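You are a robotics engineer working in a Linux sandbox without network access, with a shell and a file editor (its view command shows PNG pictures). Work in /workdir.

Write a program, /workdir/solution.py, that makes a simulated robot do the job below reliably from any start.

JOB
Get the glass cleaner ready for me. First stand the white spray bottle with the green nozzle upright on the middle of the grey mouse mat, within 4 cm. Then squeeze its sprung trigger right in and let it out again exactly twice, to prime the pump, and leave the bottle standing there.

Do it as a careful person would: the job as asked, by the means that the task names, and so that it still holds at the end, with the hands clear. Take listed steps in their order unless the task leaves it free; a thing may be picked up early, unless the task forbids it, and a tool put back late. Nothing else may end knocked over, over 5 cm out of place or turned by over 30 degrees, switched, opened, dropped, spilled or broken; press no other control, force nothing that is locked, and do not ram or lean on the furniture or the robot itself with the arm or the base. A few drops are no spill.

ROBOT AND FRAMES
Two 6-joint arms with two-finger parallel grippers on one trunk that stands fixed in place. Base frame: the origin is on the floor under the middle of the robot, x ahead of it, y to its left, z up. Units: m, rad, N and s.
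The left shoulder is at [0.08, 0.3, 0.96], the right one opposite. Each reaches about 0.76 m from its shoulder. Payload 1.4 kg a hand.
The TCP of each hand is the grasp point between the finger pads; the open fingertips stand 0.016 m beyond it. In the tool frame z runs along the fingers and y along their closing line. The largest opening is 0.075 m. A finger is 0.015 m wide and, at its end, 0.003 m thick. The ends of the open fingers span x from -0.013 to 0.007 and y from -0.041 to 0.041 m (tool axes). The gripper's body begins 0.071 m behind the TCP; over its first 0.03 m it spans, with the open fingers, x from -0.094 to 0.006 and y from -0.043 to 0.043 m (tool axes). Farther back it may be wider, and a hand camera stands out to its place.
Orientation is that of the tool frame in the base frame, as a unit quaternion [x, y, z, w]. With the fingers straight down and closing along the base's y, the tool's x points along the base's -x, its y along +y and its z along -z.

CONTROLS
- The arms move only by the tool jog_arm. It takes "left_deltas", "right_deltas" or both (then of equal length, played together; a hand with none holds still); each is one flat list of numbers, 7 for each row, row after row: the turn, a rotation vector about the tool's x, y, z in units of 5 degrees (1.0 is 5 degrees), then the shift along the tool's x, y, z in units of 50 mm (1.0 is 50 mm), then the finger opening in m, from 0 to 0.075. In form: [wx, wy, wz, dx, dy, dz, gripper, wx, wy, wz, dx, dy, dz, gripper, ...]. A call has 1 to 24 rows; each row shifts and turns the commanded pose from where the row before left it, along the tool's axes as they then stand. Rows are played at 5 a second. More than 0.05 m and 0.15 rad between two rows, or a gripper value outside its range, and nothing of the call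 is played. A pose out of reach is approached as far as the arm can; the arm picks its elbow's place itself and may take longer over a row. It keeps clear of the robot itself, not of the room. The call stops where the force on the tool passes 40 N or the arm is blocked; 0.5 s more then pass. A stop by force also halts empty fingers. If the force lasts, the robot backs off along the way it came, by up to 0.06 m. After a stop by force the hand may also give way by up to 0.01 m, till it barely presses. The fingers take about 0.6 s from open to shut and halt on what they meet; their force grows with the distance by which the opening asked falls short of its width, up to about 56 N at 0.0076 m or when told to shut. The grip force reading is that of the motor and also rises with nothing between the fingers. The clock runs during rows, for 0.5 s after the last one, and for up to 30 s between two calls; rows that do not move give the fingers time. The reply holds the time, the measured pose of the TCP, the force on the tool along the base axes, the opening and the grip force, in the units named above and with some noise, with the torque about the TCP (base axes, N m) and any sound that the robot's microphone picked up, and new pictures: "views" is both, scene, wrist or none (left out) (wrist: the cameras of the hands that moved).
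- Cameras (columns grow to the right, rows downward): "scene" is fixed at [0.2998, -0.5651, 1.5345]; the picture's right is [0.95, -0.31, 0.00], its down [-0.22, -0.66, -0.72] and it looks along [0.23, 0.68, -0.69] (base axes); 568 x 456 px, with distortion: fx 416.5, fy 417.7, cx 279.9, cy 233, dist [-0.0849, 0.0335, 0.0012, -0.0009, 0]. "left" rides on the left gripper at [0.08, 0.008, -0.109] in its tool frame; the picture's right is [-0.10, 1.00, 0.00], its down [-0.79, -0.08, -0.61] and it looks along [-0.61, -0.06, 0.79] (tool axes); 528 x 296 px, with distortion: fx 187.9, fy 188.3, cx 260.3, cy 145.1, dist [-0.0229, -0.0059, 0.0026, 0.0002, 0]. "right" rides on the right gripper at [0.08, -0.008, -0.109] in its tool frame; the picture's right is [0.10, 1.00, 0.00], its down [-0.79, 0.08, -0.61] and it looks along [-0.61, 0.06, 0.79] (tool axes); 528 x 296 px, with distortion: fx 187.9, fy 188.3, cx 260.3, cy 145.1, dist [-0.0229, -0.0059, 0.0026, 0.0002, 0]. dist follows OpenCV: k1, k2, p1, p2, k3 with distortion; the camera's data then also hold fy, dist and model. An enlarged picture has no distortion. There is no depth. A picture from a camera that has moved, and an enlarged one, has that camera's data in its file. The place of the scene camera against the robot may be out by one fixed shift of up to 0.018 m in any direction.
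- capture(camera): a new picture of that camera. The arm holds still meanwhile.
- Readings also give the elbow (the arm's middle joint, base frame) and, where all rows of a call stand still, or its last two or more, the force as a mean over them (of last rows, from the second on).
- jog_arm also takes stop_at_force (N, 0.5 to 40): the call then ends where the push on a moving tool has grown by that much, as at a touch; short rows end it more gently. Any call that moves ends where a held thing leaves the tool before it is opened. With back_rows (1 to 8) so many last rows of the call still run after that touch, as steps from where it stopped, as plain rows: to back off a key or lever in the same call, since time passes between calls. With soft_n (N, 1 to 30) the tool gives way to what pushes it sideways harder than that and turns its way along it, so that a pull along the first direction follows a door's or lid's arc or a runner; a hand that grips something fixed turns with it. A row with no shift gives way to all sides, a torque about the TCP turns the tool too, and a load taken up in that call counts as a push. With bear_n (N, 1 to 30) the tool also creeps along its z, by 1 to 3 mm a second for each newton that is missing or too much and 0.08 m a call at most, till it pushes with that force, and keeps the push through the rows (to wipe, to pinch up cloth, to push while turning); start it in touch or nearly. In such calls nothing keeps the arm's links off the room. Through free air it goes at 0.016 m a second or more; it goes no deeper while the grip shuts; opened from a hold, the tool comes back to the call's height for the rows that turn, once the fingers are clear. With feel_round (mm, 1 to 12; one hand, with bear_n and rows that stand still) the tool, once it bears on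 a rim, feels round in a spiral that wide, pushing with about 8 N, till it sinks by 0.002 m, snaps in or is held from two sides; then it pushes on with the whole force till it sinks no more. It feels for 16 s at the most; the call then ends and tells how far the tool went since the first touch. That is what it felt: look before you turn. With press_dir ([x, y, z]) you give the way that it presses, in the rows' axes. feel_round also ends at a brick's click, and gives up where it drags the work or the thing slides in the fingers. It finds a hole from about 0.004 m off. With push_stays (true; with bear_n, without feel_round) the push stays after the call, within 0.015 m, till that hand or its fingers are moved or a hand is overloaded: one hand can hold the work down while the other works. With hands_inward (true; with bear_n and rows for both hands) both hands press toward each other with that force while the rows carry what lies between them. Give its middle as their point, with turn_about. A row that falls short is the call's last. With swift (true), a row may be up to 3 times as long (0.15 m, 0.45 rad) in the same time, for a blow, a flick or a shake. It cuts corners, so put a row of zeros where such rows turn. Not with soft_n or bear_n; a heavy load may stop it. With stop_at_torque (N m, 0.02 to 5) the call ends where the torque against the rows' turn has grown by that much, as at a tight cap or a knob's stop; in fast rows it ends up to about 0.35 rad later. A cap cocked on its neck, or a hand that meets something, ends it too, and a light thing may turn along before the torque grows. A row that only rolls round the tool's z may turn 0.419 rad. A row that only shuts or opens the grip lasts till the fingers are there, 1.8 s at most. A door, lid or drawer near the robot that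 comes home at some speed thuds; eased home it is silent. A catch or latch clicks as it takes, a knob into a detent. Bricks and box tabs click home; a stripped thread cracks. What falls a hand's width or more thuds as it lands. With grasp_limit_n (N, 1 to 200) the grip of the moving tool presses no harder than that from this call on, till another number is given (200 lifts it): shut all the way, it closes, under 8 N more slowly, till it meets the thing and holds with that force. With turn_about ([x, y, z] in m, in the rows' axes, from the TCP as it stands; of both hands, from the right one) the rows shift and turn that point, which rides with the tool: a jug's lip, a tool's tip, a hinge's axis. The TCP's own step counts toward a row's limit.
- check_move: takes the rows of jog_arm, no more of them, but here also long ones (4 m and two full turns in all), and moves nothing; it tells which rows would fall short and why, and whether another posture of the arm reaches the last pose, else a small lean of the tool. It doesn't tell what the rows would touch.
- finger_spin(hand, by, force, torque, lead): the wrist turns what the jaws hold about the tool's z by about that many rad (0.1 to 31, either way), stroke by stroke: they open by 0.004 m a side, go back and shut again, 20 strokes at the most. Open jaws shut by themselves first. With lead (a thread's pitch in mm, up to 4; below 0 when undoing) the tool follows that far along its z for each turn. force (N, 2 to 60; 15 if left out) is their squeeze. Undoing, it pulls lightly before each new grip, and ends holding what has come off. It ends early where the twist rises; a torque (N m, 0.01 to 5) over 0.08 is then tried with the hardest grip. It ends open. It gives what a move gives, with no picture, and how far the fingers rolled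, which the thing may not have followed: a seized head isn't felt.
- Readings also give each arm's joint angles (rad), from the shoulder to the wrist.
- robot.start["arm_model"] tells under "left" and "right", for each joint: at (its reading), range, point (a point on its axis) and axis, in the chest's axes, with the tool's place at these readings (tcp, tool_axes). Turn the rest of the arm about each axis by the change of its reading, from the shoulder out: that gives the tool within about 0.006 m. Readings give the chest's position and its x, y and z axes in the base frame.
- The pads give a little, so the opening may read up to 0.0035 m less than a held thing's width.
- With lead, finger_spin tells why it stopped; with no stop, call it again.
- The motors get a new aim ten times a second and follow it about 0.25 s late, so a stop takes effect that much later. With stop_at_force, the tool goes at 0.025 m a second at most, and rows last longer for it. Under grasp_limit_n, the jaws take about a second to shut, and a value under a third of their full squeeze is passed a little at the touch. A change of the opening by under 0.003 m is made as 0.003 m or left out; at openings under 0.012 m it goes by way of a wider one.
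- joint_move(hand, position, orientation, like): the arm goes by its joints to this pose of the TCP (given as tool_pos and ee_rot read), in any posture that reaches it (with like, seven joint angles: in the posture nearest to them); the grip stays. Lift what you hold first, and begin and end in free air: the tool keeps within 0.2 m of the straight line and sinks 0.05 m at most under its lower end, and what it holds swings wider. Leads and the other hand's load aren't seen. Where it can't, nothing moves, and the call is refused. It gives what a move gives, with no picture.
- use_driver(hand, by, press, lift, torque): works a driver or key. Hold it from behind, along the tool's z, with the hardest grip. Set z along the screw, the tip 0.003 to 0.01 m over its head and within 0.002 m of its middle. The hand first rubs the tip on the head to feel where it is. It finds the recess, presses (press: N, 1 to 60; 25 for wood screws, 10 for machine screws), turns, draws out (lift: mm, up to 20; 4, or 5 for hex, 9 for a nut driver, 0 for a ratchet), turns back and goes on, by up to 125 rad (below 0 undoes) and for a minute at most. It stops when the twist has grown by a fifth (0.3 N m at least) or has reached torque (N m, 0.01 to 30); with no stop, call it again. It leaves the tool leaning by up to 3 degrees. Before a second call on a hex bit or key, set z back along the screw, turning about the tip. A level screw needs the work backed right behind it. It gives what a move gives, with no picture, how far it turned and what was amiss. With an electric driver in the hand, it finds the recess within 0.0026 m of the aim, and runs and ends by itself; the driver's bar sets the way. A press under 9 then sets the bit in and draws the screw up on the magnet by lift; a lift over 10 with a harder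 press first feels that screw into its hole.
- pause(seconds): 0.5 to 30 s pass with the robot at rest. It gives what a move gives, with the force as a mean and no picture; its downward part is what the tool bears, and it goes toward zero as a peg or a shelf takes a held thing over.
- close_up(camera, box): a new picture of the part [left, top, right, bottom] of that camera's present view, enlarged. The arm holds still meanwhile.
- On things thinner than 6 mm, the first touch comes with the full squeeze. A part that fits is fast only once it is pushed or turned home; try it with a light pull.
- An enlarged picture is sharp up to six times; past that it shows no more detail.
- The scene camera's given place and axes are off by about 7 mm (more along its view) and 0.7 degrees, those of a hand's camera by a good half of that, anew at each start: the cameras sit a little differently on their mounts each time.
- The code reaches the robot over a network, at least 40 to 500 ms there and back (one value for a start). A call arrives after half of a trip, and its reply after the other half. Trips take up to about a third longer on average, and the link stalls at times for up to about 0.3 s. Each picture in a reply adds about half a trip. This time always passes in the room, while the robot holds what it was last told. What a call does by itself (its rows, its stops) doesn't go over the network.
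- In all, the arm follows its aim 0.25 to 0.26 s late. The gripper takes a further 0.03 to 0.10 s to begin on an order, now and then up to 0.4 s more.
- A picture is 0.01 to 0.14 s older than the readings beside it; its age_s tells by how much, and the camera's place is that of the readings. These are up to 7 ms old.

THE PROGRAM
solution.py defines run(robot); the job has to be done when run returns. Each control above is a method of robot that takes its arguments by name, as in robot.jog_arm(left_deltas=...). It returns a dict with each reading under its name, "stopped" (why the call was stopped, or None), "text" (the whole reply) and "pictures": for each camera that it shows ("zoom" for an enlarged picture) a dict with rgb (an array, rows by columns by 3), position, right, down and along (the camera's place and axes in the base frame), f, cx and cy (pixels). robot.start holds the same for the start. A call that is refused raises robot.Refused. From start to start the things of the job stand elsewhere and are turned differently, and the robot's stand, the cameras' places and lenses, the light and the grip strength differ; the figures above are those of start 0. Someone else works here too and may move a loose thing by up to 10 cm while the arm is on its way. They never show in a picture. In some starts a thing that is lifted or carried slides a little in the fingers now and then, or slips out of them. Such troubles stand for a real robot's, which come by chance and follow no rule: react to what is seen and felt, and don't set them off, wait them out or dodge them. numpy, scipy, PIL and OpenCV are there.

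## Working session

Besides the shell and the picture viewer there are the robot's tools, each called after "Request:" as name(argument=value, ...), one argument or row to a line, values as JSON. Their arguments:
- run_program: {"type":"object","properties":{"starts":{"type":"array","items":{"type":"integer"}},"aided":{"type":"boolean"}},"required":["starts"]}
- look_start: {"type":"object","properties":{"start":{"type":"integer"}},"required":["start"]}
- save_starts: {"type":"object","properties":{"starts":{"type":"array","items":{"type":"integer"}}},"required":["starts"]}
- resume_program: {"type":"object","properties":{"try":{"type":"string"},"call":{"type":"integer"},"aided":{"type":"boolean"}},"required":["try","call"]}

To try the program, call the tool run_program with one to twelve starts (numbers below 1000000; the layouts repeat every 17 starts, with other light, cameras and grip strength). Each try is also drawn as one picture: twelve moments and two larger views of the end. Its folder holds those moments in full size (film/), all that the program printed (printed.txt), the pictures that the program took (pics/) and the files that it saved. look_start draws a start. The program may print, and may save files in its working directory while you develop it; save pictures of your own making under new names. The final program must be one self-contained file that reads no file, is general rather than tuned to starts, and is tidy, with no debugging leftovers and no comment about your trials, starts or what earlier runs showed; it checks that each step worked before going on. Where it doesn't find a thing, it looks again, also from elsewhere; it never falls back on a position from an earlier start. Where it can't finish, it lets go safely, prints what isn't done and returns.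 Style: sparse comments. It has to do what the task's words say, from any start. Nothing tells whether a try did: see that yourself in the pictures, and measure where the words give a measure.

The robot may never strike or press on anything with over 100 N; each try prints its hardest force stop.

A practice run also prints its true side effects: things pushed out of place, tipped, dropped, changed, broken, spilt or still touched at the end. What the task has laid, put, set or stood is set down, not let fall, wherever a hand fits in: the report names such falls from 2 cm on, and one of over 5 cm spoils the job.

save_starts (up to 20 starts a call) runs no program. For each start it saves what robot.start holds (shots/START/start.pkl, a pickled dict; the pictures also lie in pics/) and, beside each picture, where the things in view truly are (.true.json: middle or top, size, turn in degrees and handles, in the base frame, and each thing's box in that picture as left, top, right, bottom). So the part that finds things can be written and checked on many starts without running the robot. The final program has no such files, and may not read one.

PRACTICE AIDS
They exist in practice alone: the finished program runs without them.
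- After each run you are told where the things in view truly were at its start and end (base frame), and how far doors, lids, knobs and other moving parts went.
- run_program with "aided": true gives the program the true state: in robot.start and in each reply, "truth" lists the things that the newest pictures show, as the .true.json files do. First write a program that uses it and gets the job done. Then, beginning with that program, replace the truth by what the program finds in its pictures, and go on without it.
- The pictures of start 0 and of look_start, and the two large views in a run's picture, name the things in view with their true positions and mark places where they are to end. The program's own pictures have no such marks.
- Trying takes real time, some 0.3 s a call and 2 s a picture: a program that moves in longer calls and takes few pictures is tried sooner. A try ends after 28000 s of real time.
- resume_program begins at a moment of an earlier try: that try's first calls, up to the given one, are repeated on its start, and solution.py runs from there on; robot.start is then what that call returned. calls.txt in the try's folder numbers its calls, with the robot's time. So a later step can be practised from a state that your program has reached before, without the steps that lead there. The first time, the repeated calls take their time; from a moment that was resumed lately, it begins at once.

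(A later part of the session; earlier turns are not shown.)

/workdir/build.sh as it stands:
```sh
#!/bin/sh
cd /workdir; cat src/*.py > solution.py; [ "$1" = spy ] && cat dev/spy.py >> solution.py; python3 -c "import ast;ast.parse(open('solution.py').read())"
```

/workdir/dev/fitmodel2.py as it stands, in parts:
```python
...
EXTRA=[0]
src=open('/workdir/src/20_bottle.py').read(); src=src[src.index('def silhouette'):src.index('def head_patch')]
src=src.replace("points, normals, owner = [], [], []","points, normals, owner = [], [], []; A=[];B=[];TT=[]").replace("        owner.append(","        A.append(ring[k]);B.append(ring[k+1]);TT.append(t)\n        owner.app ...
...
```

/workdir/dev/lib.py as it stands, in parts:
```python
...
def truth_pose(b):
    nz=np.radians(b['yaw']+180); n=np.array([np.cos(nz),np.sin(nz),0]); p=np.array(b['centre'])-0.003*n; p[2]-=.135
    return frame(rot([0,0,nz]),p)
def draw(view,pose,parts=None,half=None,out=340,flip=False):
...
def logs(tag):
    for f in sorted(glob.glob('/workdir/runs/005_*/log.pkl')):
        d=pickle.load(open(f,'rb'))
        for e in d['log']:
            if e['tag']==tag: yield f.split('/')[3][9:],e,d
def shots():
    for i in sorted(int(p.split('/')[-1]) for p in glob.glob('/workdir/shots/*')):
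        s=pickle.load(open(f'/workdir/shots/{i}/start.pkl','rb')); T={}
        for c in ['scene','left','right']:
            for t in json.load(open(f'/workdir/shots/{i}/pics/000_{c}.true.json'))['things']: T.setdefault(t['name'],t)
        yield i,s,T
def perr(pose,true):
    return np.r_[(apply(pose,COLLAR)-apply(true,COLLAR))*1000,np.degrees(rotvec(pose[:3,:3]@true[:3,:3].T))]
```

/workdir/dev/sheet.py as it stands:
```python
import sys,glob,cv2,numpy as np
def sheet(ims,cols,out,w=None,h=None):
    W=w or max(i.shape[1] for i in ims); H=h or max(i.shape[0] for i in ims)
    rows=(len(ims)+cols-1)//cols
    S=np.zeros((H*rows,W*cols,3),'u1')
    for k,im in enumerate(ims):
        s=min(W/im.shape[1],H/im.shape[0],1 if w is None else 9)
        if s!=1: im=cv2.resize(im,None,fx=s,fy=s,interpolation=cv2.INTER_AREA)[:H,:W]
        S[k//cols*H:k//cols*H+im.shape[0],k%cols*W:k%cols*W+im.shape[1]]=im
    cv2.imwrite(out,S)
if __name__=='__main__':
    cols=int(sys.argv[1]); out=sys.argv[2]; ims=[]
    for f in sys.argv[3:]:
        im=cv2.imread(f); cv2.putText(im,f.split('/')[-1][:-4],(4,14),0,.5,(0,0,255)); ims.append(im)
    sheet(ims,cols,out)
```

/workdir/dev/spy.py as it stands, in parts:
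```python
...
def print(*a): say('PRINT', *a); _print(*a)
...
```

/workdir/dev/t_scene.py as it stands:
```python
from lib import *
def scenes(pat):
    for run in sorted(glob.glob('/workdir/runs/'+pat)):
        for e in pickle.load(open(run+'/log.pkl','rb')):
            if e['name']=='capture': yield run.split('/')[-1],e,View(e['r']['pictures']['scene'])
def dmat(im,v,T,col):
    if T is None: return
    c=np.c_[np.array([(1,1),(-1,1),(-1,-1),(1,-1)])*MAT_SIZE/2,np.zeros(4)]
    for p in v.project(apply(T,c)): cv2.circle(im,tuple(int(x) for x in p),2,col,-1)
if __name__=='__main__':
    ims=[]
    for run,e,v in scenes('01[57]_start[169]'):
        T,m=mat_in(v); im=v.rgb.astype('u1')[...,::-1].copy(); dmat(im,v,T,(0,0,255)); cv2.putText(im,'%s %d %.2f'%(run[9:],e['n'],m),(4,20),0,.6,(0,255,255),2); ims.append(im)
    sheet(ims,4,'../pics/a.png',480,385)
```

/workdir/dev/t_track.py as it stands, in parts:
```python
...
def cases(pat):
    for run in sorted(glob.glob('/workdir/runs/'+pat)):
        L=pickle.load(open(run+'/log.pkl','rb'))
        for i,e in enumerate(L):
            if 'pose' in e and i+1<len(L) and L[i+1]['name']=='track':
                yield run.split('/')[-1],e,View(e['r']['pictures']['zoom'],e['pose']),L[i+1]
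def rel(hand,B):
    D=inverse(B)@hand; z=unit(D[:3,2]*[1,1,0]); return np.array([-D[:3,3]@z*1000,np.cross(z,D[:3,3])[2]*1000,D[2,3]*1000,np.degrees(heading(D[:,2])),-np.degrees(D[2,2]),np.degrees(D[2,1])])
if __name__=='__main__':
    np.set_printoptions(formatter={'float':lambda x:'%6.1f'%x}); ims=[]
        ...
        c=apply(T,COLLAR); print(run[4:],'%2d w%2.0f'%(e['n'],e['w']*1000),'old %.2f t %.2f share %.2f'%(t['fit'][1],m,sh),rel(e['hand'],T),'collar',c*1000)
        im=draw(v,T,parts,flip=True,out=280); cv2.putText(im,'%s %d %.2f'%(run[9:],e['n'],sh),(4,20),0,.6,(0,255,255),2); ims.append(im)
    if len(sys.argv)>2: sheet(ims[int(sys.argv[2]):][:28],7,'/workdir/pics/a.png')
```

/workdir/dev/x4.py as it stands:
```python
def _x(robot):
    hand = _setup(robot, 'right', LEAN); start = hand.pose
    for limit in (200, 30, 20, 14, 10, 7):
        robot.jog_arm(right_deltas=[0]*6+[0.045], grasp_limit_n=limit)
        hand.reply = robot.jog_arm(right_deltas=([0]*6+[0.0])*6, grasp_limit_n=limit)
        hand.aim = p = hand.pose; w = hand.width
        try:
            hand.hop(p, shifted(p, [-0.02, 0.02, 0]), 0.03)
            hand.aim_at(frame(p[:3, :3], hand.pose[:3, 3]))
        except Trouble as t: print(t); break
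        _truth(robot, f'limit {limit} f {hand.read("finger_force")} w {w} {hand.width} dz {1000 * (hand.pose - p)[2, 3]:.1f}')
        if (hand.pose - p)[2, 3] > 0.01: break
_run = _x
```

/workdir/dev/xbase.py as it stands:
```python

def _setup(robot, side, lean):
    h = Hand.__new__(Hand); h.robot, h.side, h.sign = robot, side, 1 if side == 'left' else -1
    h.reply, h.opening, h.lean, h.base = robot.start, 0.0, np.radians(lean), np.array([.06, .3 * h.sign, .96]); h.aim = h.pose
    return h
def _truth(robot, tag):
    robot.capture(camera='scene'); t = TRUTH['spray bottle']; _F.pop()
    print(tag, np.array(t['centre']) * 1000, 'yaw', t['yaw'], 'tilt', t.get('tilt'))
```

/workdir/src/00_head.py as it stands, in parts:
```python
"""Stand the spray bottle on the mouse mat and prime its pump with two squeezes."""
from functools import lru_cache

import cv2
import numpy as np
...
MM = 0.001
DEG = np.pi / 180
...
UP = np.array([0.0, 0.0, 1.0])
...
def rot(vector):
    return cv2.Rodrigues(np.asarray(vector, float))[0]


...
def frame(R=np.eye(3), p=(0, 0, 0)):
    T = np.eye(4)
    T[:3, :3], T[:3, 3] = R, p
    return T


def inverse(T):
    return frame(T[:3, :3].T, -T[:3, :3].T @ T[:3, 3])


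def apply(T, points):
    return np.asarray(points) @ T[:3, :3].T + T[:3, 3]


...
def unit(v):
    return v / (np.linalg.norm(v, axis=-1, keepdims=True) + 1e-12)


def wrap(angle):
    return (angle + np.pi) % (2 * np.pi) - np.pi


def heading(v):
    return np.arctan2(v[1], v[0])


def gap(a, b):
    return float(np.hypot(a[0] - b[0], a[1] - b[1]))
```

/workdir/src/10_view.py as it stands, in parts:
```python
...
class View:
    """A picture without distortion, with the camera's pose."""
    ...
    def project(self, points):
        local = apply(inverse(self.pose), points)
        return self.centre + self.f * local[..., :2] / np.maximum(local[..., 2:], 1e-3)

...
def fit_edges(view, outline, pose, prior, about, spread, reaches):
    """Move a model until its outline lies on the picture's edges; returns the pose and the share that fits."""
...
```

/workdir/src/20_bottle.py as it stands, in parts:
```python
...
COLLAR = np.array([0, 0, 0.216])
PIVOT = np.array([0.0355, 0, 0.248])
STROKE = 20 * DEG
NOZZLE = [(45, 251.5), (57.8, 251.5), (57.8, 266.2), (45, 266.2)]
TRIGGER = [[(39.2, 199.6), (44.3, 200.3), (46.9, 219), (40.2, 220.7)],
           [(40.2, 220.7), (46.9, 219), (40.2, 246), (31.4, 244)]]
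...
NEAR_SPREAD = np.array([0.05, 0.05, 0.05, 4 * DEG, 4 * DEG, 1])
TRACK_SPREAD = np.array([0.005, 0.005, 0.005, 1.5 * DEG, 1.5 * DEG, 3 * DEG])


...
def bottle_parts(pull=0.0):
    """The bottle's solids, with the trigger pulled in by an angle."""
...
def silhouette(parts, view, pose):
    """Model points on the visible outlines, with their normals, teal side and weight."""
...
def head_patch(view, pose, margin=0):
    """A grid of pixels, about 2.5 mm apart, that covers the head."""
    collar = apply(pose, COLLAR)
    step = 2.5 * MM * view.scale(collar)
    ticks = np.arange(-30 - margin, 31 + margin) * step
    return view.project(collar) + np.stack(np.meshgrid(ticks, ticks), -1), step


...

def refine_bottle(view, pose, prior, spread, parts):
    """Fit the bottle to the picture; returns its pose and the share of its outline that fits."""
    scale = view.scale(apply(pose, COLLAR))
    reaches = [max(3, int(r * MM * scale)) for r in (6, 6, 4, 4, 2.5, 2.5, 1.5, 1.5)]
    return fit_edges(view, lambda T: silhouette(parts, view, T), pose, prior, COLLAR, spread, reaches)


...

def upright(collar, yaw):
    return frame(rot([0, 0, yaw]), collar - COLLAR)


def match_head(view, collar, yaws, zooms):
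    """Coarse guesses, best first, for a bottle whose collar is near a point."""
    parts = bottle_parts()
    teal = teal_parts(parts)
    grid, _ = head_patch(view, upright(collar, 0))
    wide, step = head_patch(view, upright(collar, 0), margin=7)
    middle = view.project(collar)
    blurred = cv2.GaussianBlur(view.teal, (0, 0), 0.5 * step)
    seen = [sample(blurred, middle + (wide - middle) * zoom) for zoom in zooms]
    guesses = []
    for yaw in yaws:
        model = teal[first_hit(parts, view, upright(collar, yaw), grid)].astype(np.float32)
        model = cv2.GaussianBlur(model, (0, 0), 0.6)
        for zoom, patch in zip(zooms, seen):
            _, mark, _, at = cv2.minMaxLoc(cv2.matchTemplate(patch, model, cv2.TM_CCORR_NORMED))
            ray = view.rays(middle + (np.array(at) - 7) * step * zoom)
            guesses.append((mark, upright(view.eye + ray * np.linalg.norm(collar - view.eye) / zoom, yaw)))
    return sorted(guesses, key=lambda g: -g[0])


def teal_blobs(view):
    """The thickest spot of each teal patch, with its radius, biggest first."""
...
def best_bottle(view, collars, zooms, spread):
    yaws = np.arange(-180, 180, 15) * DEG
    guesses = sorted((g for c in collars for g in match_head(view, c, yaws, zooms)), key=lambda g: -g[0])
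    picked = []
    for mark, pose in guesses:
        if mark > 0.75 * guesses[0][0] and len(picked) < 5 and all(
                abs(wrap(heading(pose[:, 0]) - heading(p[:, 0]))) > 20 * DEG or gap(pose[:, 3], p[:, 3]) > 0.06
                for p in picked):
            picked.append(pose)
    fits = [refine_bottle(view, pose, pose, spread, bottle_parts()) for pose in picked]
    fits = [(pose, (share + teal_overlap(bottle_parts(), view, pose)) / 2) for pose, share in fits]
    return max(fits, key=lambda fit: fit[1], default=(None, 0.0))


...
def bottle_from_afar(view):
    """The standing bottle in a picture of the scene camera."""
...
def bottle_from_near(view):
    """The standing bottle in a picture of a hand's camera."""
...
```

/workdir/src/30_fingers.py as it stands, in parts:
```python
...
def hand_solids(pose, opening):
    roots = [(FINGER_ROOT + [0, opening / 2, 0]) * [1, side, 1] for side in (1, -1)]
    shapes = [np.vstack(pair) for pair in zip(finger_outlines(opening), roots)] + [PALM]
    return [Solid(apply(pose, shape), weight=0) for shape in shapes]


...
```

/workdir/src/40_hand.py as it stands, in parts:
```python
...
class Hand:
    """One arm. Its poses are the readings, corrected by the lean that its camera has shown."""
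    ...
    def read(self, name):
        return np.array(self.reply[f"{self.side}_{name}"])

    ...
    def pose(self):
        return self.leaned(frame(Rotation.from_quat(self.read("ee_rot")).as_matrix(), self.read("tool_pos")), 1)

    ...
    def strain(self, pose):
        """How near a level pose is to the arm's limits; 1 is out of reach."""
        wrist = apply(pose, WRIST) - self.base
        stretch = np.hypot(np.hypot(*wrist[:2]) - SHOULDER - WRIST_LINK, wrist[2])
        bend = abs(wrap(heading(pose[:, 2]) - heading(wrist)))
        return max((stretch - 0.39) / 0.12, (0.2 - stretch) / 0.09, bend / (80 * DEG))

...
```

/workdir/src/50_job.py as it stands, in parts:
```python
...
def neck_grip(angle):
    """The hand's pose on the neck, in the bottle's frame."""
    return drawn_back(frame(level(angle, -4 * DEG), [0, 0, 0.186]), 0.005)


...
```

```bash
cd /workdir/dev && cat > t_held.py <<'E'
from t_track import *
import itertools
HELD_SPREAD = np.array([0.008, 0.008, 0.008, 5 * DEG, 5 * DEG, 8 * DEG])
def quick(view, pose, parts):
    scale = view.scale(apply(pose, COLLAR))
    reaches = [max(3, int(r * MM * scale)) for r in (6, 4, 2)]
    return fit_edges(view, lambda T: silhouette(parts, view, T), pose, pose, COLLAR, HELD_SPREAD, reaches)
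def hyps(B, hand):
    c = apply(B, COLLAR)
    for th, s, psi in itertools.product((-7, 0, 7, 14, 21), (0, 10, 20), (-15, 0, 15)):
        ax = unit(np.cross(UP, hand[:3, 2])); R = rot(th * DEG * ax); n = apply(B, [0, 0, .196])
        yield (th, s, psi), frame(R, n - R @ n) @ B @ frame(rot([0, 0, psi * DEG]), [0, 0, -s * MM])
def truth_of(run, e):
    return [t for t in e['r']['truth'] if t['name'] == 'spray bottle'][0]
if __name__ == '__main__':
    np.set_printoptions(formatter={'float':lambda x:'%6.1f'%x}); ims=[]
    for pat in sys.argv[1:]:
      for run, e, v, t in cases(pat):
        if e['w'] > .037: continue
        B = t['prior']; t0 = time.time(); res = []
        for h, T in hyps(B, e['hand']):
            parts = bottle_parts() + hand_solids(inverse(T) @ e['hand'], e['w'])
            res.append((h,) + quick(v, T, parts))
        res.sort(key=lambda r: -r[2]); fin = []
        for h, T, sh in res[:4]:
            parts = bottle_parts() + hand_solids(inverse(T) @ e['hand'], e['w'])
            fin.append((h, sh) + refine_bottle(v, T, T, HELD_SPREAD, parts))
        fin.sort(key=lambda r: -r[3]); h, q, T, sh = fin[0]; tr = truth_of(run, e)
        print(run[4:], e['n'], 'old %.2f new' % t['fit'][1], ' '.join('%.2f' % f[3] for f in fin), h, 'rel', rel(e['hand'], T), 'tilt %.1f true %d' % (np.degrees(np.arccos(T[2, 2])), tr['tilt']), 'dc', (apply(T, [.003, 0, .135]) - tr['centre']) * 1000, 'dyaw %.0f' % np.degrees(wrap(heading(T[:, 0]) - np.radians(tr['yaw'] + 180))), 't %.1f' % (time.time() - t0))
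        im = draw(v, T, bottle_parts() + hand_solids(inverse(T) @ e['hand'], e['w']), flip=True, out=280); cv2.putText(im,'%s %d %.2f'%(run[9:],e['n'],sh),(4,20),0,.6,(0,255,255),2); ims.append(im)
    sheet(ims[:28], 7, '/workdir/pics/a.png')
E
python3 t_held.py 018_start0 019_start34 019_start48
```

```text
start0 16 old 0.63 new 0.64 0.64 0.59 0.58 (0, 0, 15) rel [   6.3   -0.1  183.6   36.2   -5.2   -1.2] tilt 1.6 true 2 dc [  -8.5   -3.1   23.8] dyaw 0 t 3.9
start0 19 old 0.31 new 0.64 0.64 0.64 0.59 (0, 10, 0) rel [   9.1    0.3  188.5   34.2  -13.3    0.5] tilt 7.7 true 8 dc [  -7.9   -0.1   20.0] dyaw 1 t 3.6
start0 21 old 0.40 new 0.64 0.63 0.58 0.55 (14, 20, 0) rel [   9.6   -0.1  187.8   35.4  -13.1   -0.7] tilt 8.0 true 8 dc [  -7.2   -1.8   19.6] dyaw 0 t 3.4
start0 25 old 0.42 new 0.65 0.65 0.59 0.59 (14, 20, 0) rel [   9.6   -0.2  187.5   35.4  -13.8   -0.7] tilt 9.0 true 9 dc [  -7.5   -1.2   21.6] dyaw -0 t 3.4
start0 27 old 0.40 new 0.65 0.65 0.60 0.60 (7, 10, 0) rel [  10.2   -0.1  186.6   35.6  -13.8   -0.6] tilt 9.2 true 9 dc [  -7.0   -3.1   21.3] dyaw -0 t 3.4
start0 62 old 0.63 new 0.64 0.63 0.63 0.62 (0, 0, -15) rel [   6.4    0.2  186.7   99.2   -2.9    0.5] tilt 0.6 true 0 dc [  -5.8    2.1   17.3] dyaw -0 t 3.5
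start0 65 old 0.31 new 0.61 0.60 0.59 0.58 (14, 20, -15) rel [   5.1   -0.6  206.1  110.3  -11.9   -3.1] tilt 7.0 true 9 dc [  -2.4    5.5   20.1] dyaw -0 t 3.6
start0 67 old 0.30 new 0.62 0.61 0.60 0.60 (14, 20, -15) rel [   5.3   -0.5  205.8  110.6  -11.9   -2.7] tilt 9.5 true 11 dc [  -2.0    6.5   18.9] dyaw -1 t 3.5
start0 71 old 0.31 new 0.62 0.61 0.61 0.61 (14, 20, -15) rel [   5.1   -0.4  206.6  110.4  -11.8   -1.6] tilt 9.7 true 12 dc [  -4.5    9.1   19.3] dyaw 0 t 3.6
start0 73 old 0.31 new 0.62 0.62 0.60 0.60 (14, 20, -15) rel [   5.6   -0.3  205.7  110.6  -11.8   -1.8] tilt 9.6 true 11 dc [  -1.9    8.0   18.4] dyaw -0 t 3.6
start0 91 old 0.66 new 0.69 0.69 0.67 0.67 (-7, 0, 0) rel [   5.1   -0.5  187.6   92.1   -2.4   -0.2] tilt 1.3 true 0 dc [  -4.6    4.5   15.4] dyaw -2 t 3.7
start0 94 old 0.35 new 0.44 0.43 0.42 0.40 (14, 0, 0) rel [  -1.1    0.6  197.1   97.9  -17.8   -0.8] tilt 12.2 true 11 dc [   0.3   -5.0   26.8] dyaw 4 t 4.2
start0 96 old 0.35 new 0.43 0.42 0.41 0.40 (14, 10, -15) rel [  -1.4   -0.1  200.1   99.9  -16.6   -1.9] tilt 13.4 true 13 dc [  -2.3   -3.7   23.0] dyaw 3 t 4.3
start0 100 old 0.41 new 0.52 0.52 0.49 0.47 (7, 10, 0) rel [  -1.6   -0.7  204.3  101.6  -15.0   -2.4] tilt 12.4 true 13 dc [  -5.1    2.5   19.6] dyaw 1 t 4.1
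start0 102 old 0.41 new 0.61 0.61 0.49 0.47 (14, 20, -15) rel [  -1.1   -1.0  204.9  103.8  -14.0   -3.9] tilt 11.6 true 13 dc [  -5.2    5.0   16.7] dyaw -1 t 3.0
start34 16 old 0.76 new 0.79 0.77 0.76 0.76 (-7, 0, 0) rel [   2.6    0.1  185.9   90.0   -3.1    0.5] tilt 0.8 true 0 dc [  -3.9    4.0   14.4] dyaw -1 t 3.9
start34 19 old 0.39 new 0.65 0.65 0.56 0.55 (14, 20, -15) rel [  -3.1   -0.5  205.0  100.9  -17.6   -2.1] tilt 11.4 true 12 dc [ -10.2    4.8   18.0] dyaw -1 t 3.9
start34 21 old 0.37 new 0.66 0.66 0.66 0.65 (14, 20, 0) rel [  -2.9   -0.4  205.0  100.5  -16.8   -1.8] tilt 13.8 true 14 dc [ -10.1    5.0   17.0] dyaw -1 t 4.7
start34 25 old 0.42 new 0.66 0.66 0.66 0.65 (14, 20, -15) rel [  -2.8   -0.3  204.8  100.4  -16.7   -1.4] tilt 13.4 true 14 dc [  -5.8    3.6   18.6] dyaw -1 t 4.6
start34 27 old 0.41 new 0.65 0.65 0.64 0.64 (14, 10, 0) rel [  -2.8   -0.4  205.0  100.2  -16.6   -1.2] tilt 13.6 true 14 dc [  -6.8    3.0   16.4] dyaw -1 t 4.4
start48 28 old 0.50 new 0.68 0.64 0.60 0.60 (0, 10, -15) rel [   7.0   -0.4  183.7  -43.9   -8.1    1.6] tilt 3.5 true 4 dc [   2.0   -3.1   15.7] dyaw -2 t 3.6
start48 31 old 0.48 new 0.72 0.56 0.53 0.41 (7, 20, -15) rel [  12.8   -0.2  192.1  -46.1  -14.0    0.0] tilt 9.2 true 10 dc [  -3.5    2.4   19.6] dyaw 1 t 3.5
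start48 33 old 0.49 new 0.69 0.55 0.53 0.50 (7, 10, -15) rel [  13.1   -0.3  191.7  -46.2  -14.0    0.1] tilt 9.3 true 10 dc [  -1.8    1.9   18.8] dyaw 1 t 3.5
start48 54 old 0.70 new 0.71 0.70 0.69 0.67 (0, 0, 15) rel [   3.8   -0.2  185.0  -70.4   -3.3   -0.2] tilt 0.3 true 0 dc [  -1.3    0.7   17.6] dyaw 1 t 3.5
start48 57 old 0.74 new 0.78 0.73 0.73 0.73 (0, 0, 15) rel [   3.9   -0.5  183.9  -70.3   -4.6    0.2] tilt 1.6 true 3 dc [  -1.0    1.0   21.1] dyaw 0 t 3.4
start48 59 old 0.74 new 0.74 0.74 0.74 0.72 (0, 0, 0) rel [   2.9   -0.3  184.6  -70.1   -5.5    0.0] tilt 1.2 true 2 dc [  -2.7    0.5   18.9] dyaw 1 t 3.5
```

```bash
cd /workdir/dev && cat > t_lay.py <<'E'
from lib import *
class R: pass
def layouts():
    seen=set()
    for i,s,T in shots():
        if i%17 in seen or 'spray bottle' not in T or 'mouse mat' not in T: continue
        seen.add(i%17); r=R(); r.start=s
        yield i,r,truth_pose(T['spray bottle']),T['mouse mat'],T
if __name__=='__main__':
  for i,r,B,m,T in sorted(layouts(),key=lambda l:l[0]%17):
    hands=[Hand(r,s) for s in ('left','right')]; c=np.array(m.get('centre',m.get('top')))
    out=f'{i%17:2d} b {B[0,3]:.3f} {B[1,3]:6.3f} n{np.degrees(heading(B[:,0])):5.0f} mat {c[0]:.3f} {c[1]:6.3f} d {gap(c,B[:,3]):.2f}'
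    for h in hands:
        a=[x for x in range(-180,180,5) if h.strain(B@neck_grip(x*DEG))<0.92]
        a=np.array(a); 
        if len(a):
            br=np.where(np.diff(a)>5)[0]; out+=f' | {h.side[0]} '+' '.join(f'{s[0]}..{s[-1]}' for s in np.split(a,br+1))
    print(out)
  print(r.start['arm_model']['left']['range'])
E
python3 t_lay.py; cat kin.py | head -50
```

```text
 0 b 0.735  0.062 n  -63 mat 0.511  0.288 d 0.32 | l 5..80 | r 90..90
 1 b 0.651 -0.092 n   -6 mat 0.502  0.199 d 0.33 | l -65..10 | r -30..80
 2 b 0.707 -0.129 n   -0 mat 0.521  0.106 d 0.30 | r -40..70
 3 b 0.689 -0.118 n   30 mat 0.498  0.096 d 0.29 | l -80..-50 | r -70..40
 4 b 0.626 -0.142 n  -76 mat 0.541  0.181 d 0.33 | l 0..75 | r 35..145
 5 b 0.690 -0.047 n  -36 mat 0.491  0.174 d 0.30 | l -30..45 | r 5..110
 6 b 0.752 -0.188 n   94 mat 0.444 -0.043 d 0.34 | r -125..-40
 7 b 0.708 -0.117 n  -25 mat 0.496  0.113 d 0.31 | r -10..95
 8 b 0.691 -0.107 n   68 mat 0.519  0.229 d 0.38 | l -120..-80 | r -105..5
 9 b 0.655 -0.137 n -105 mat 0.540  0.141 d 0.30 | l 40..95 | r 65..175
10 b 0.676 -0.080 n   77 mat 0.554  0.207 d 0.31 | l -140..-75 | r -115..0
11 b 0.729 -0.043 n  -91 mat 0.580  0.170 d 0.26 | l 45..80 | r 75..150
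12 b 0.691 -0.084 n  -27 mat 0.519  0.141 d 0.28 | l -30..20 | r -10..100
13 b 0.682 -0.083 n   10 mat 0.491  0.216 d 0.35 | l -70..-10 | r -45..65
14 b 0.750 -0.035 n   49 mat 0.519  0.232 d 0.35 | r -55..0
15 b 0.741 -0.039 n   75 mat 0.547  0.118 d 0.25 | l -110..-90 | r -85..-25
16 b 0.688 -0.102 n  -16 mat 0.498  0.167 d 0.33 | l -40..5 | r -25..90
[[-2.58309, 3.01942], [-1.53589, 2.05949], [0.0, 0.0], [0.03491, 3.05433], [-1.53589, 1.53589], [0.03491, 3.10669], [-2.05949, 2.05949]]
import pickle
import numpy as np, cv2
from scipy.spatial.transform import Rotation as Rot
np.set_printoptions(precision=4,suppress=True,linewidth=160)

def frame(R=np.eye(3), p=(0, 0, 0)):
    T = np.eye(4); T[:3, :3] = R; T[:3, 3] = p
    return T
def inv(T):
    return frame(T[:3, :3].T, -T[:3, :3].T @ T[:3, 3])
def rot(v):
    return cv2.Rodrigues(np.asarray(v, float))[0]
def rotvec(R):
    return Rot.from_matrix(R).as_rotvec()
def level(yaw, pitch=0.0):
    return rot([0, 0, yaw]) @ rot([0, np.pi / 2 + pitch, 0])

class Kin:
    def __init__(s, start, side):
        m = start['arm_model'][side]
        s.at = np.array(m['at']); s.lo, s.hi = np.array(m['range']).T
        s.pt = np.array(m['point']) + start['chest position']; s.ax = np.array(m['axis'])
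        s.T0 = frame(Rot.from_matrix(np.array(m['tool_axes']).T).as_matrix(), np.array(m['tcp']) + start['chest position'])
    def fk(s, q):
        T = np.eye(4); P = []; A = []
        for i in range(7):
            P.append(T[:3, :3] @ s.pt[i] + T[:3, 3]); A.append(T[:3, :3] @ s.ax[i])
            R = rot(s.ax[i] * (q[i] - s.at[i]))
            T = T @ frame(R, s.pt[i] - R @ s.pt[i])
        return T @ s.T0, np.array(P), np.array(A)
    def ik(s, T, q):
        q = np.array(q, float)
        for _ in range(60):
            F, P, A = s.fk(q)
            e = np.r_[T[:3, 3] - F[:3, 3], 0.2 * rotvec(T[:3, :3] @ F[:3, :3].T)]
            if np.linalg.norm(e) < 2e-4: return q
            J = np.vstack([np.cross(A, F[:3, 3] - P).T, 0.2 * A.T])
            d = J.T @ np.linalg.solve(J @ J.T + 1e-4 * np.eye(6), e)
            q = np.clip(q + d * min(1, 0.4 / np.abs(d).max()), s.lo, s.hi)
        return None
def proj(p,X):
    d=np.array(X)-p['position']; z=d@p['along']; x=d@p['right']/z; y=d@p['down']/z
    if 'dist' in p:
        r2=x*x+y*y; k=p['dist']; s=1+k[0]*r2+k[1]*r2*r2
        x,y=x*s+2*k[2]*x*y+k[3]*(r2+2*x*x), y*s+k[2]*(r2+2*y*y)+2*k[3]*x*y
    return p['cx']+p['f']*x, p['cy']+p.get('fy',p['f'])*y
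def camT(p):
    return frame(np.array([p['right'],p['down'],p['along']]).T,p['position'])
```

```bash
cd /workdir/dev && cat > t_afar.py <<'E'
from t_scene import *
def tr(e):
    t=[t for t in e['r']['truth'] if t['name']=='spray bottle']; return t[0] if t else None
if __name__=='__main__':
    ims=[]
    for run,e,v in scenes('01[89]_start*'):
        t=tr(e)
        if t is None or t['tilt']>3: continue
        T,m=bottle_from_afar(v); B=truth_pose(t)
        if T is None: print(run,e['n'],'none'); continue
        dy=np.degrees(wrap(heading(T[:,0])-heading(B[:,0])))
        print(run,e['n'],'%.2f'%m,((T-B)[:3,3]*1000).round(0),'%.0f'%dy)
        if (m<.7 or abs(dy)>8) and len(ims)<24 and e['n']%3==0:
            ims.append(draw(v,T,out=300)); vv=View.__new__(View); vv.__dict__.update(v.__dict__); vv.rgb=np.dstack([v.teal*255]*3); ims.append(draw(vv,T,out=300))
    sheet(ims,6,'../pics/a.png')
E
python3 t_afar.py | awk '{printf "%s; ", $0} END {print ""}' | sed 's/01[89]_start//g; s/  */ /g'
```

```text
0 3 0.88 [ 3. 14. -2.] -0; 0 14 0.85 [-1. 9. 2.] -0; 0 32 0.91 [-0. 22. -1.] 0; 0 44 0.69 [ 19. 46. -15.] -16; 0 49 0.92 [-0. 21. -1.] 1; 0 60 0.83 [-1. 17. 2.] -0; 0 79 0.89 [-0. 23. -3.] 1; 0 89 0.71 [ 0. 25. -4.] 1; 11 3 0.86 [ 3. -16. 3.] -0; 11 14 0.78 [ 6. -14. -1.] -0; 11 22 0.80 [ 9. -16. -6.] 0; 11 27 0.89 [ 7. -16. -2.] 1; 11 50 0.90 [ 7. -16. -2.] 0; 14 3 0.89 [-2. 2. 4.] 0; 14 16 0.89 [-1. 2. 4.] 0; 14 25 0.52 [ 10. -12. 3.] 24; 14 28 0.52 [ 9. -11. 3.] 23; 14 31 0.52 [ 10. -10. 5.] 23; 14 34 0.52 [ 9. -11. 3.] 23; 14 37 0.52 [ 9. -11. 3.] 23; 14 40 0.63 [ 3. -5. 5.] 12; 14 52 0.63 [ 4. -6. 5.] 13; 14 62 0.90 [-3. -1. 1.] -0; 14 74 0.89 [-1. -0. 3.] 0; 14 83 0.88 [-2. -1. 2.] 1; 14 93 0.88 [-0. 1. 4.] 1; 14 103 0.58 [-16. 4. -1.] -14; 14 109 0.58 [-17. 3.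 -2.] -14; 14 114 0.59 [-11. 8. 2.] -12; 14 115 0.60 [-11. 8. 2.] -12; 14 116 0.59 [-11. 8. 2.] -12; 2 3 0.79 [-17. -15. 1.] 1; 2 14 0.58 [-17. 732. -5.] 89; 2 18 0.78 [-19. -16. 3.] 2; 2 28 0.58 [-18. 747. -0.] -122; 2 32 0.78 [-19. -16. 3.] 2; 2 42 0.59 [-17. 731. -5.] 89; 2 46 0.79 [-17. -15. 1.] 1; 2 58 0.58 [-18. 747. -0.] -122; 2 62 0.79 [-17. -15. 1.] 1; 2 72 0.59 [-17. 732. -5.] 89; 2 76 0.78 [-19. -16. 3.] 2; 2 86 0.58 [-18. 747. -0.] -122; 2 90 0.78 [-19. -16. 3.] 2; 2 100 0.58 [-18. 748. -0.] -122; 2 104 0.78 [-19. -16. 3.] 2; 2 114 0.58 [-17. 732. -5.] 89; 3 3 0.90 [ 5. 25. -2.] 3; 3 14 0.90 [ 5. 25. -1.] 3; 3 24 0.92 [ 4. 14. -9.] -0; 3 29 0.93 [ 3. 12. -10.] 0; 3 51 0.93 [ 5. 14. -8.] 0; 4 3 0.85 [-2. 11. 2.] 0; 4 13 0.81 [-3. 10. 4.] 0; 4 27 0.81 [ 1. 22. -6.] 0; 4 32 0.90 [-2. 15. 0.] -0; 4 55 0.91 [-0. 17. -2.] 1; 17 3 0.79 [-27. 10. 2.] 2; 17 14 0.73 [-27. 9. 1.] 2; 17 22 0.73 [-19. 12. -7.] -0; 17 28 0.75 [-17. 12. -9.] -1; 17 33 0.88 [-18. 8. -4.] -1; 17 56 0.88 [-19. 6. -2.] -0; 31 3 0.85 [ 13. -27. 4.] 1; 31 16 0.86 [ 14. -26. 4.] 2; 31 24 0.77 [ 13. -21. 5.] 0; 31 30 0.79 [ 13. -22. 6.] 0; 31 52 0.76 [ 13. -22. 6.] 1; 34 3 0.82 [ 1. -18. 5.] -0; 34 14 0.78 [ 3. -22. 7.] 0; 48 3 0.54 [22. -5. 1.] 25; 48 6 0.54 [21. -5. 1.] 24; 48 9 0.54 [23. -4. 1.] 26; 48 12 0.54 [23. -4. 1.] 26; 48 15 0.55 [21. -4. 1.] 24; 48 26 0.55 [23. -4. 1.] 27; 48 41 0.86 [16. -1. 0.] -3; 48 52 0.87 [15. -1. -0.] -2; 48 60 0.82 [12. -3. -1.] -1; 48 65 0.84 [14. -2. -0.] -1; 48 88 0.85 [13. -2. -1.] -1; 
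```

View /workdir/pics/a.png

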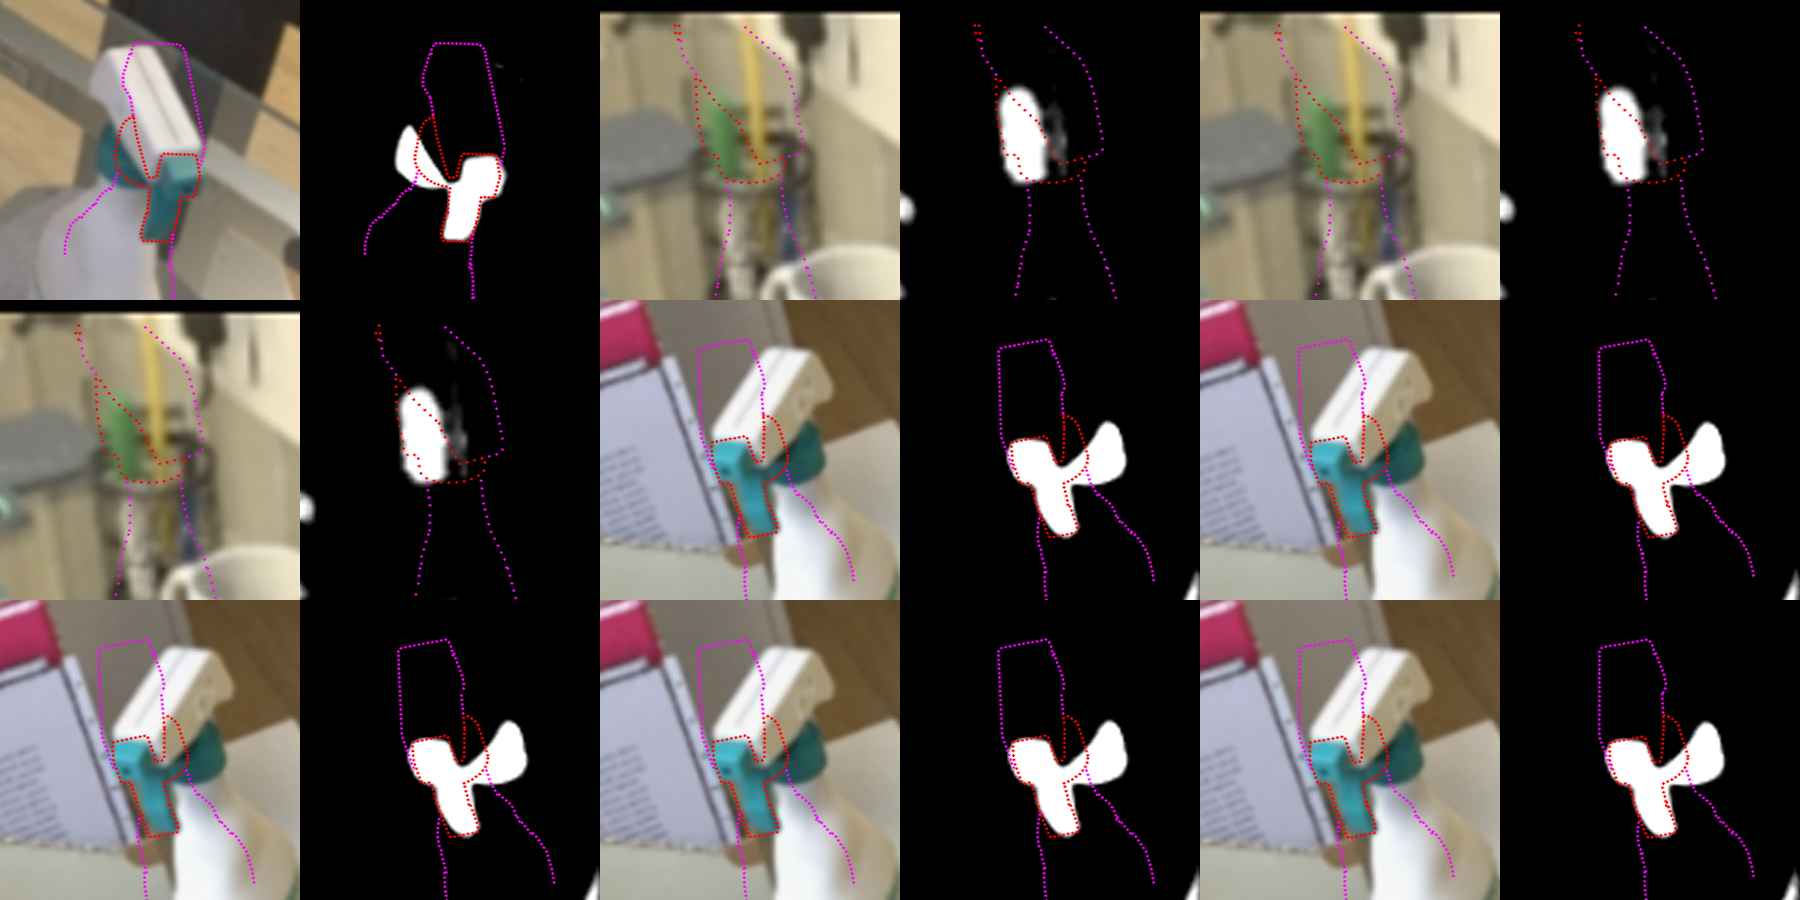

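```bash
cd /workdir && sed -i 's/for limit in (200, 30, 20, 14, 10, 7)/for limit in (16, 16, 16, 16)/' dev/x4.py && ./build.sh spy; cat dev/xbase.py dev/x4.py >> solution.py; echo 'LEAN=[1.7,-3.2]' >> solution.py
```

```text
(no output)
```

Request:
resume_program(
  try="019_start34",
  call=16,
  aided=true,
)

```text
start 34: the program ran to its end; ended at 51 s after 6 calls; force stops 0; side effects: glass spray is still touched; picture: runs/022_start34/film.png
truly, at the start (base frame, m): spray bottle middle [0.736, 0.059, 0.935], turned 117.0 degrees; mouse mat middle [0.511, 0.288, 0.802], turned -109.0 degrees; spray bottle trigger middle [0.753, 0.026, 1.025], turned to -0.0 degrees (shut 0.0, open 20.0); yellow order book cover middle [0.651, 0.251, 0.63], turned to -0.0 degrees (shut 0.0, open 185.0); mobile phone middle [0.75, 0.258, 0.805], turned -115.0 degrees; yellow order book middle [0.647, 0.25, 0.625], turned -6.0 degrees; dial middle [0.78, 0.49, 0.848], turned to 0.0 degrees (shut 0.0, open 355.0); timer middle [0.78, 0.49, 0.817], turned -100.0 degrees
truly, at the end (base frame, m): spray bottle middle [0.701, 0.091, 0.937], turned 106.0 degrees; mouse mat middle [0.511, 0.288, 0.802], turned -109.0 degrees; spray bottle trigger middle [0.725, 0.055, 1.025], turned to -0.0 degrees (shut 0.0, open 20.0); mobile phone middle [0.75, 0.258, 0.805], turned -115.0 degrees; plastic folder middle [0.892, -0.053, 0.851], turned 0.0 degrees; maroon notebook middle [0.894, -0.061, 0.849], turned 0.0 degrees; red hardback notebook middle [0.89, -0.078, 0.864], turned 0.0 degrees; tablet cover middle [0.991, 0.105, 0.943], turned to -0.0 degrees (shut 0.0, open 180.0); tablet middle [0.995, 0.104, 0.941], turned -115.0 degrees; red hardback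 notebook cover middle [0.893, -0.084, 0.865], turned to -0.0 degrees (shut 0.0, open 185.0); maroon notebook cover middle [0.898, -0.067, 0.85], turned to 0.0 degrees (shut 0.0, open 180.0); lilac notebook middle [0.891, -0.099, 0.85], turned -1.0 degrees; tablet stand middle [0.978, 0.116, 0.885], turned -115.0 degrees; lilac notebook cover middle [0.898, -0.109, 0.848], turned to 0.0 degrees (shut 0.0, open 180.0); white notebook middle [0.893, -0.133, 0.843], turned 0.0 degrees; magazine file middle [0.895, -0.099, 0.85], turned -90.0 degrees
truly, parts that move: spray bottle trigger turns from 0 (shut) to 20 (open) degrees: -0 at the start, -0 to -0 on the way, -0 at the end; yellow order book cover turns from 0 (shut) to 185 (open) degrees: -0 at the start, -0 to -0 on the way, -0 at the end; dial turns from 0 (shut) to 355 (open) degrees: 0 at the start, 0 to 0 on the way, 0 at the end; red hardback notebook cover turns from 0 (shut) to 185 (open) degrees: -0 at the start, -0 to -0 on the way, -0 at the end; maroon notebook cover turns from 0 (shut) to 180 (open) degrees: 0 at the start, 0 to 0 on the way, 0 at the end; tablet cover turns from 0 (shut) to 180 (open) degrees: -0 at the start, -0 to -0 on the way, -0 at the end; lilac notebook cover turns from 0 (shut) to 180 (open) degrees: 0 at the start, 0 to 0 on the way, 0 at the end
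limit 16 f 10.3 w 0.0317 0.0338 dz 22.7 [701.  90. 937.] yaw 106.0 tilt 9
```

```bash
cd /workdir && cp -r src /tmp/src_018 && python3 - <<'E'
import re
def sub(path, old, new):
    s = open(path).read(); assert s.count(old) == 1, (path, old); open(path, 'w').write(s.replace(old, new))
sub('src/00_head.py', 'from functools import lru_cache\n', 'from functools import lru_cache\nfrom itertools import product\n')
sub('src/00_head.py', 'def gap(a, b):\n    return float(np.hypot(a[0] - b[0], a[1] - b[1]))\n',
 'def gap(a, b):\n    """The distance between two poses, seen from above."""\n    return float(np.linalg.norm((a - b)[:2, 3]))\n')
p = 'src/20_bottle.py'
sub(p, "TRACK_SPREAD = np.array([0.005, 0.005, 0.005, 1.5 * DEG, 1.5 * DEG, 3 * DEG])\n",
 "TRACK_SPREAD = np.array([0.005, 0.005, 0.005, 1.5 * DEG, 1.5 * DEG, 3 * DEG])\n"
 "HELD_SPREAD = np.array([0.008, 0.008, 0.008, 5 * DEG, 5 * DEG, 8 * DEG])\n"
 "SLIDES = [((-7, 0, 7, 14), (0, 10, 20), (-14, 0, 14)), ((-4, 0, 4), (-7, 0, 7), (-7, 0, 7))]\n")
sub(p, '''def refine_bottle(view, pose, prior, spread, parts):
    """Fit the bottle to the picture; returns its pose and the share of its outline that fits."""
    scale = view.scale(apply(pose, COLLAR))
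    reaches = [max(3, int(r * MM * scale)) for r in (6, 6, 4, 4, 2.5, 2.5, 1.5, 1.5)]
''', '''def refine_bottle(view, pose, prior, spread, parts, reaches=(6, 6, 4, 4, 2.5, 2.5, 1.5, 1.5)):
    """Fit the bottle to the picture; returns its pose and the share of its outline that fits."""
    scale = view.scale(apply(pose, COLLAR))
    reaches = [max(3, int(r * MM * scale)) for r in reaches]
''')
sub(p, '''def upright(collar, yaw):''', '''def slid_bottle(view, pose, axis, parts_at):
    """The bottle between fingers that close along an axis, where it may have tipped, sunk and turned."""
    best = pose, 0.0
    for slides in SLIDES:
        neck, rough = apply(best[0], COLLAR - 0.02 * UP), []
        for tip, sink, turn in product(*slides):
            R = rot(tip * DEG * axis)
            guess = frame(R, neck - R @ neck) @ best[0] @ frame(rot(turn * DEG * UP), -sink * MM * UP)
            rough.append(refine_bottle(view, guess, guess, HELD_SPREAD, parts_at(guess), (6, 4, 2)))
        rough = [guess for guess, _ in sorted(rough, key=lambda fit: -fit[1])[:3]]
        fits = [refine_bottle(view, guess, guess, HELD_SPREAD, parts_at(guess)) for guess in rough]
        best = max([best, *fits], key=lambda fit: fit[1])
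    return best


def upright(collar, yaw):''')
sub(p, "head_patch(view, upright(collar, 0), margin=7)", "head_patch(view, upright(collar, 0), margin=SEARCH)")
sub(p, "(np.array(at) - 7)", "(np.array(at) - SEARCH)")
sub(p, "STROKE = 20 * DEG\n", "STROKE = 20 * DEG\nSEARCH = 20\n")
sub(p, "gap(pose[:, 3], p[:, 3])", "gap(pose, p)")
E
cd dev && python3 t_afar.py | awk '$3<0.7 {printf "%s; ", $0} END {print ""}' | sed 's/01[89]_start//g; s/  */ /g'; cat t_near.py | head -30
```

```text
2 14 0.59 [ -3. -6. -13.] 0; 2 28 0.60 [ -3. -6. -13.] 0; 2 42 0.59 [-17. 731. -5.] 89; 2 58 0.58 [-18. 747. -0.] -122; 2 72 0.59 [-17. 732. -5.] 89; 2 86 0.59 [ -3. -8. -13.] 1; 2 100 0.58 [ -3. -6. -13.] 0; 2 114 0.58 [-17. 732. -5.] 89; 
from lib import *
ims=[];fits=[];marks=[];E=[];cre=[]
for n,e,d in logs('near'):
    v=View(e['pic']); t=time.process_time(); pose,mark=bottle_from_near(v); true=truth_pose(d['truth']['spray bottle'])
    er=perr(pose,true) if pose is not None else np.full(6,np.nan); E.append(er); marks.append(mark)
    if not (mark>.7 and abs(er[5])<9): print(n,e['side'],'%.2f'%mark,er.round(1),'%.1fs'%(time.process_time()-t))
    ims.append(draw(v,pose,flip=True,out=280)); fits.append((e['pic'],pose,true,'near'))
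    cre.append(np.abs((inverse(e['T'])@v.pose)[:3,3])*1000)
E=np.array(E); print('mean',np.nanmean(E,0),'std',np.nanstd(E,0),'marks',np.percentile(marks,[0,10,50,90]),'mount',np.mean(cre,0),np.std(cre,0))
sheet(ims[::3],6,'../pics/a.png')
for n,e,d in logs('scenez'):
    v=View(e['pic']); pose,mark=bottle_from_afar(v); true=truth_pose(d['truth']['spray bottle'])
    print(n,'%.2f'%mark,perr(pose,true).round(1)); fits.append((e['pic'],pose,true,'far'))
pickle.dump(fits,open('fits.pkl','wb'))
```

```bash
cd /workdir/dev && cat > t_all.py <<'E'
from lib import *
M=[]
for n,e,d in logs('near'):
    v=View(e['pic']); t=time.process_time(); pose,mark=bottle_from_near(v); true=truth_pose(d['truth']['spray bottle'])
    er=perr(pose,true) if pose is not None else np.full(6,np.nan); M.append(mark)
    if not (mark>.62 and abs(er[5])<9): print('near',n,e['side'],'%.2f'%mark,er.round(1),'%.1fs'%(time.process_time()-t))
print(np.percentile(M,[0,10,50,90]),len(M)); M=[]
for i,s,T in shots():
    v=View(s['pictures']['scene']); pose,mark=bottle_from_afar(v); true=truth_pose(T['spray bottle'])
    er=perr(pose,true) if pose is not None else np.full(6,np.nan); M.append(mark)
    if not (mark>.72 and abs(er[5])<6): print('far',i,'%.2f'%mark,er.round(1))
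print(np.percentile(M,[0,10,50,90]),len(M))
E
time python3 t_all.py
```

```text
near 14 right 0.00 [nan nan nan nan nan nan] 0.0s
near 15 right 0.50 [ 18.4  62.7  52.9  -0.8  -1.  -15.1] 1.4s
near 16 right 0.60 [-3.6 -3.7 34.1  1.5 -2.4 -5.2] 1.5s
near 3 right 0.57 [16.   4.8  1.  -1.2  5.5 20.2] 1.4s
near 8 right 0.57 [43.6 76.2 61.2 -0.4 -4.7  0.4] 1.0s
[0.    0.662 0.84  0.889] 55
far 47 0.72 [ 9.3 16.5  5.   0.1  0.1  0.2]
[0.718 0.784 0.854 0.888] 57
real	3m13.559s
user	3m13.150s
sys	0m0.384s
```

```bash
cd /workdir/dev && cat > t1.py <<'E'
from lib import *
ims=[];tl=[];k={}
for n,e,d in logs('near'):
    if n not in ('14','15','16','3','8') or e['side']!='right': continue
    v=View(e['pic']); pose,mark=bottle_from_near(v)
    if mark>.62: continue
    im=np.clip(255*(v.rgb/255)**.8,0,255).astype('u1')[...,::-1].copy()
    if pose is not None:
        for p in v.project(apply(pose,silhouette(bottle_parts(),v,pose)[0])): cv2.circle(im,(int(p[0]),int(p[1])),1,(0,0,255),-1)
    ims.append(im[::-1,::-1]); tl.append(np.dstack([v.teal*255]*3).astype('u1')[::-1,::-1]); print(n,mark,teal_blobs(v)[:3],v.f,v.size)
sheet(ims+tl,len(ims),'../pics/a.png',360,360)
E
python3 t1.py
```

```text
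14 0.0 [(array([264., 230.]), 10.0), (array([527.,   0.]), 6.0), (array([288., 222.]), 4.393799781799316)] [371. 371.] [528 296]
15 0.5033283602987689 [(array([280., 218.]), 13.787599563598633), (array([311., 151.]), 3.0)] [371. 371.] [528 296]
16 0.5969615347804897 [(array([242., 251.]), 18.78759765625), (array([257., 278.]), 3.0)] [370.2 370.2] [528 296]
3 0.5664272840765182 [(array([236., 179.]), 14.0), (array([269., 169.]), 5.0), (array([221., 125.]), 3.0)] [371.4 371.4] [528 296]
8 0.5729949257145425 [(array([267., 204.]), 12.984498977661133)] [371. 371.] [528 296]
```

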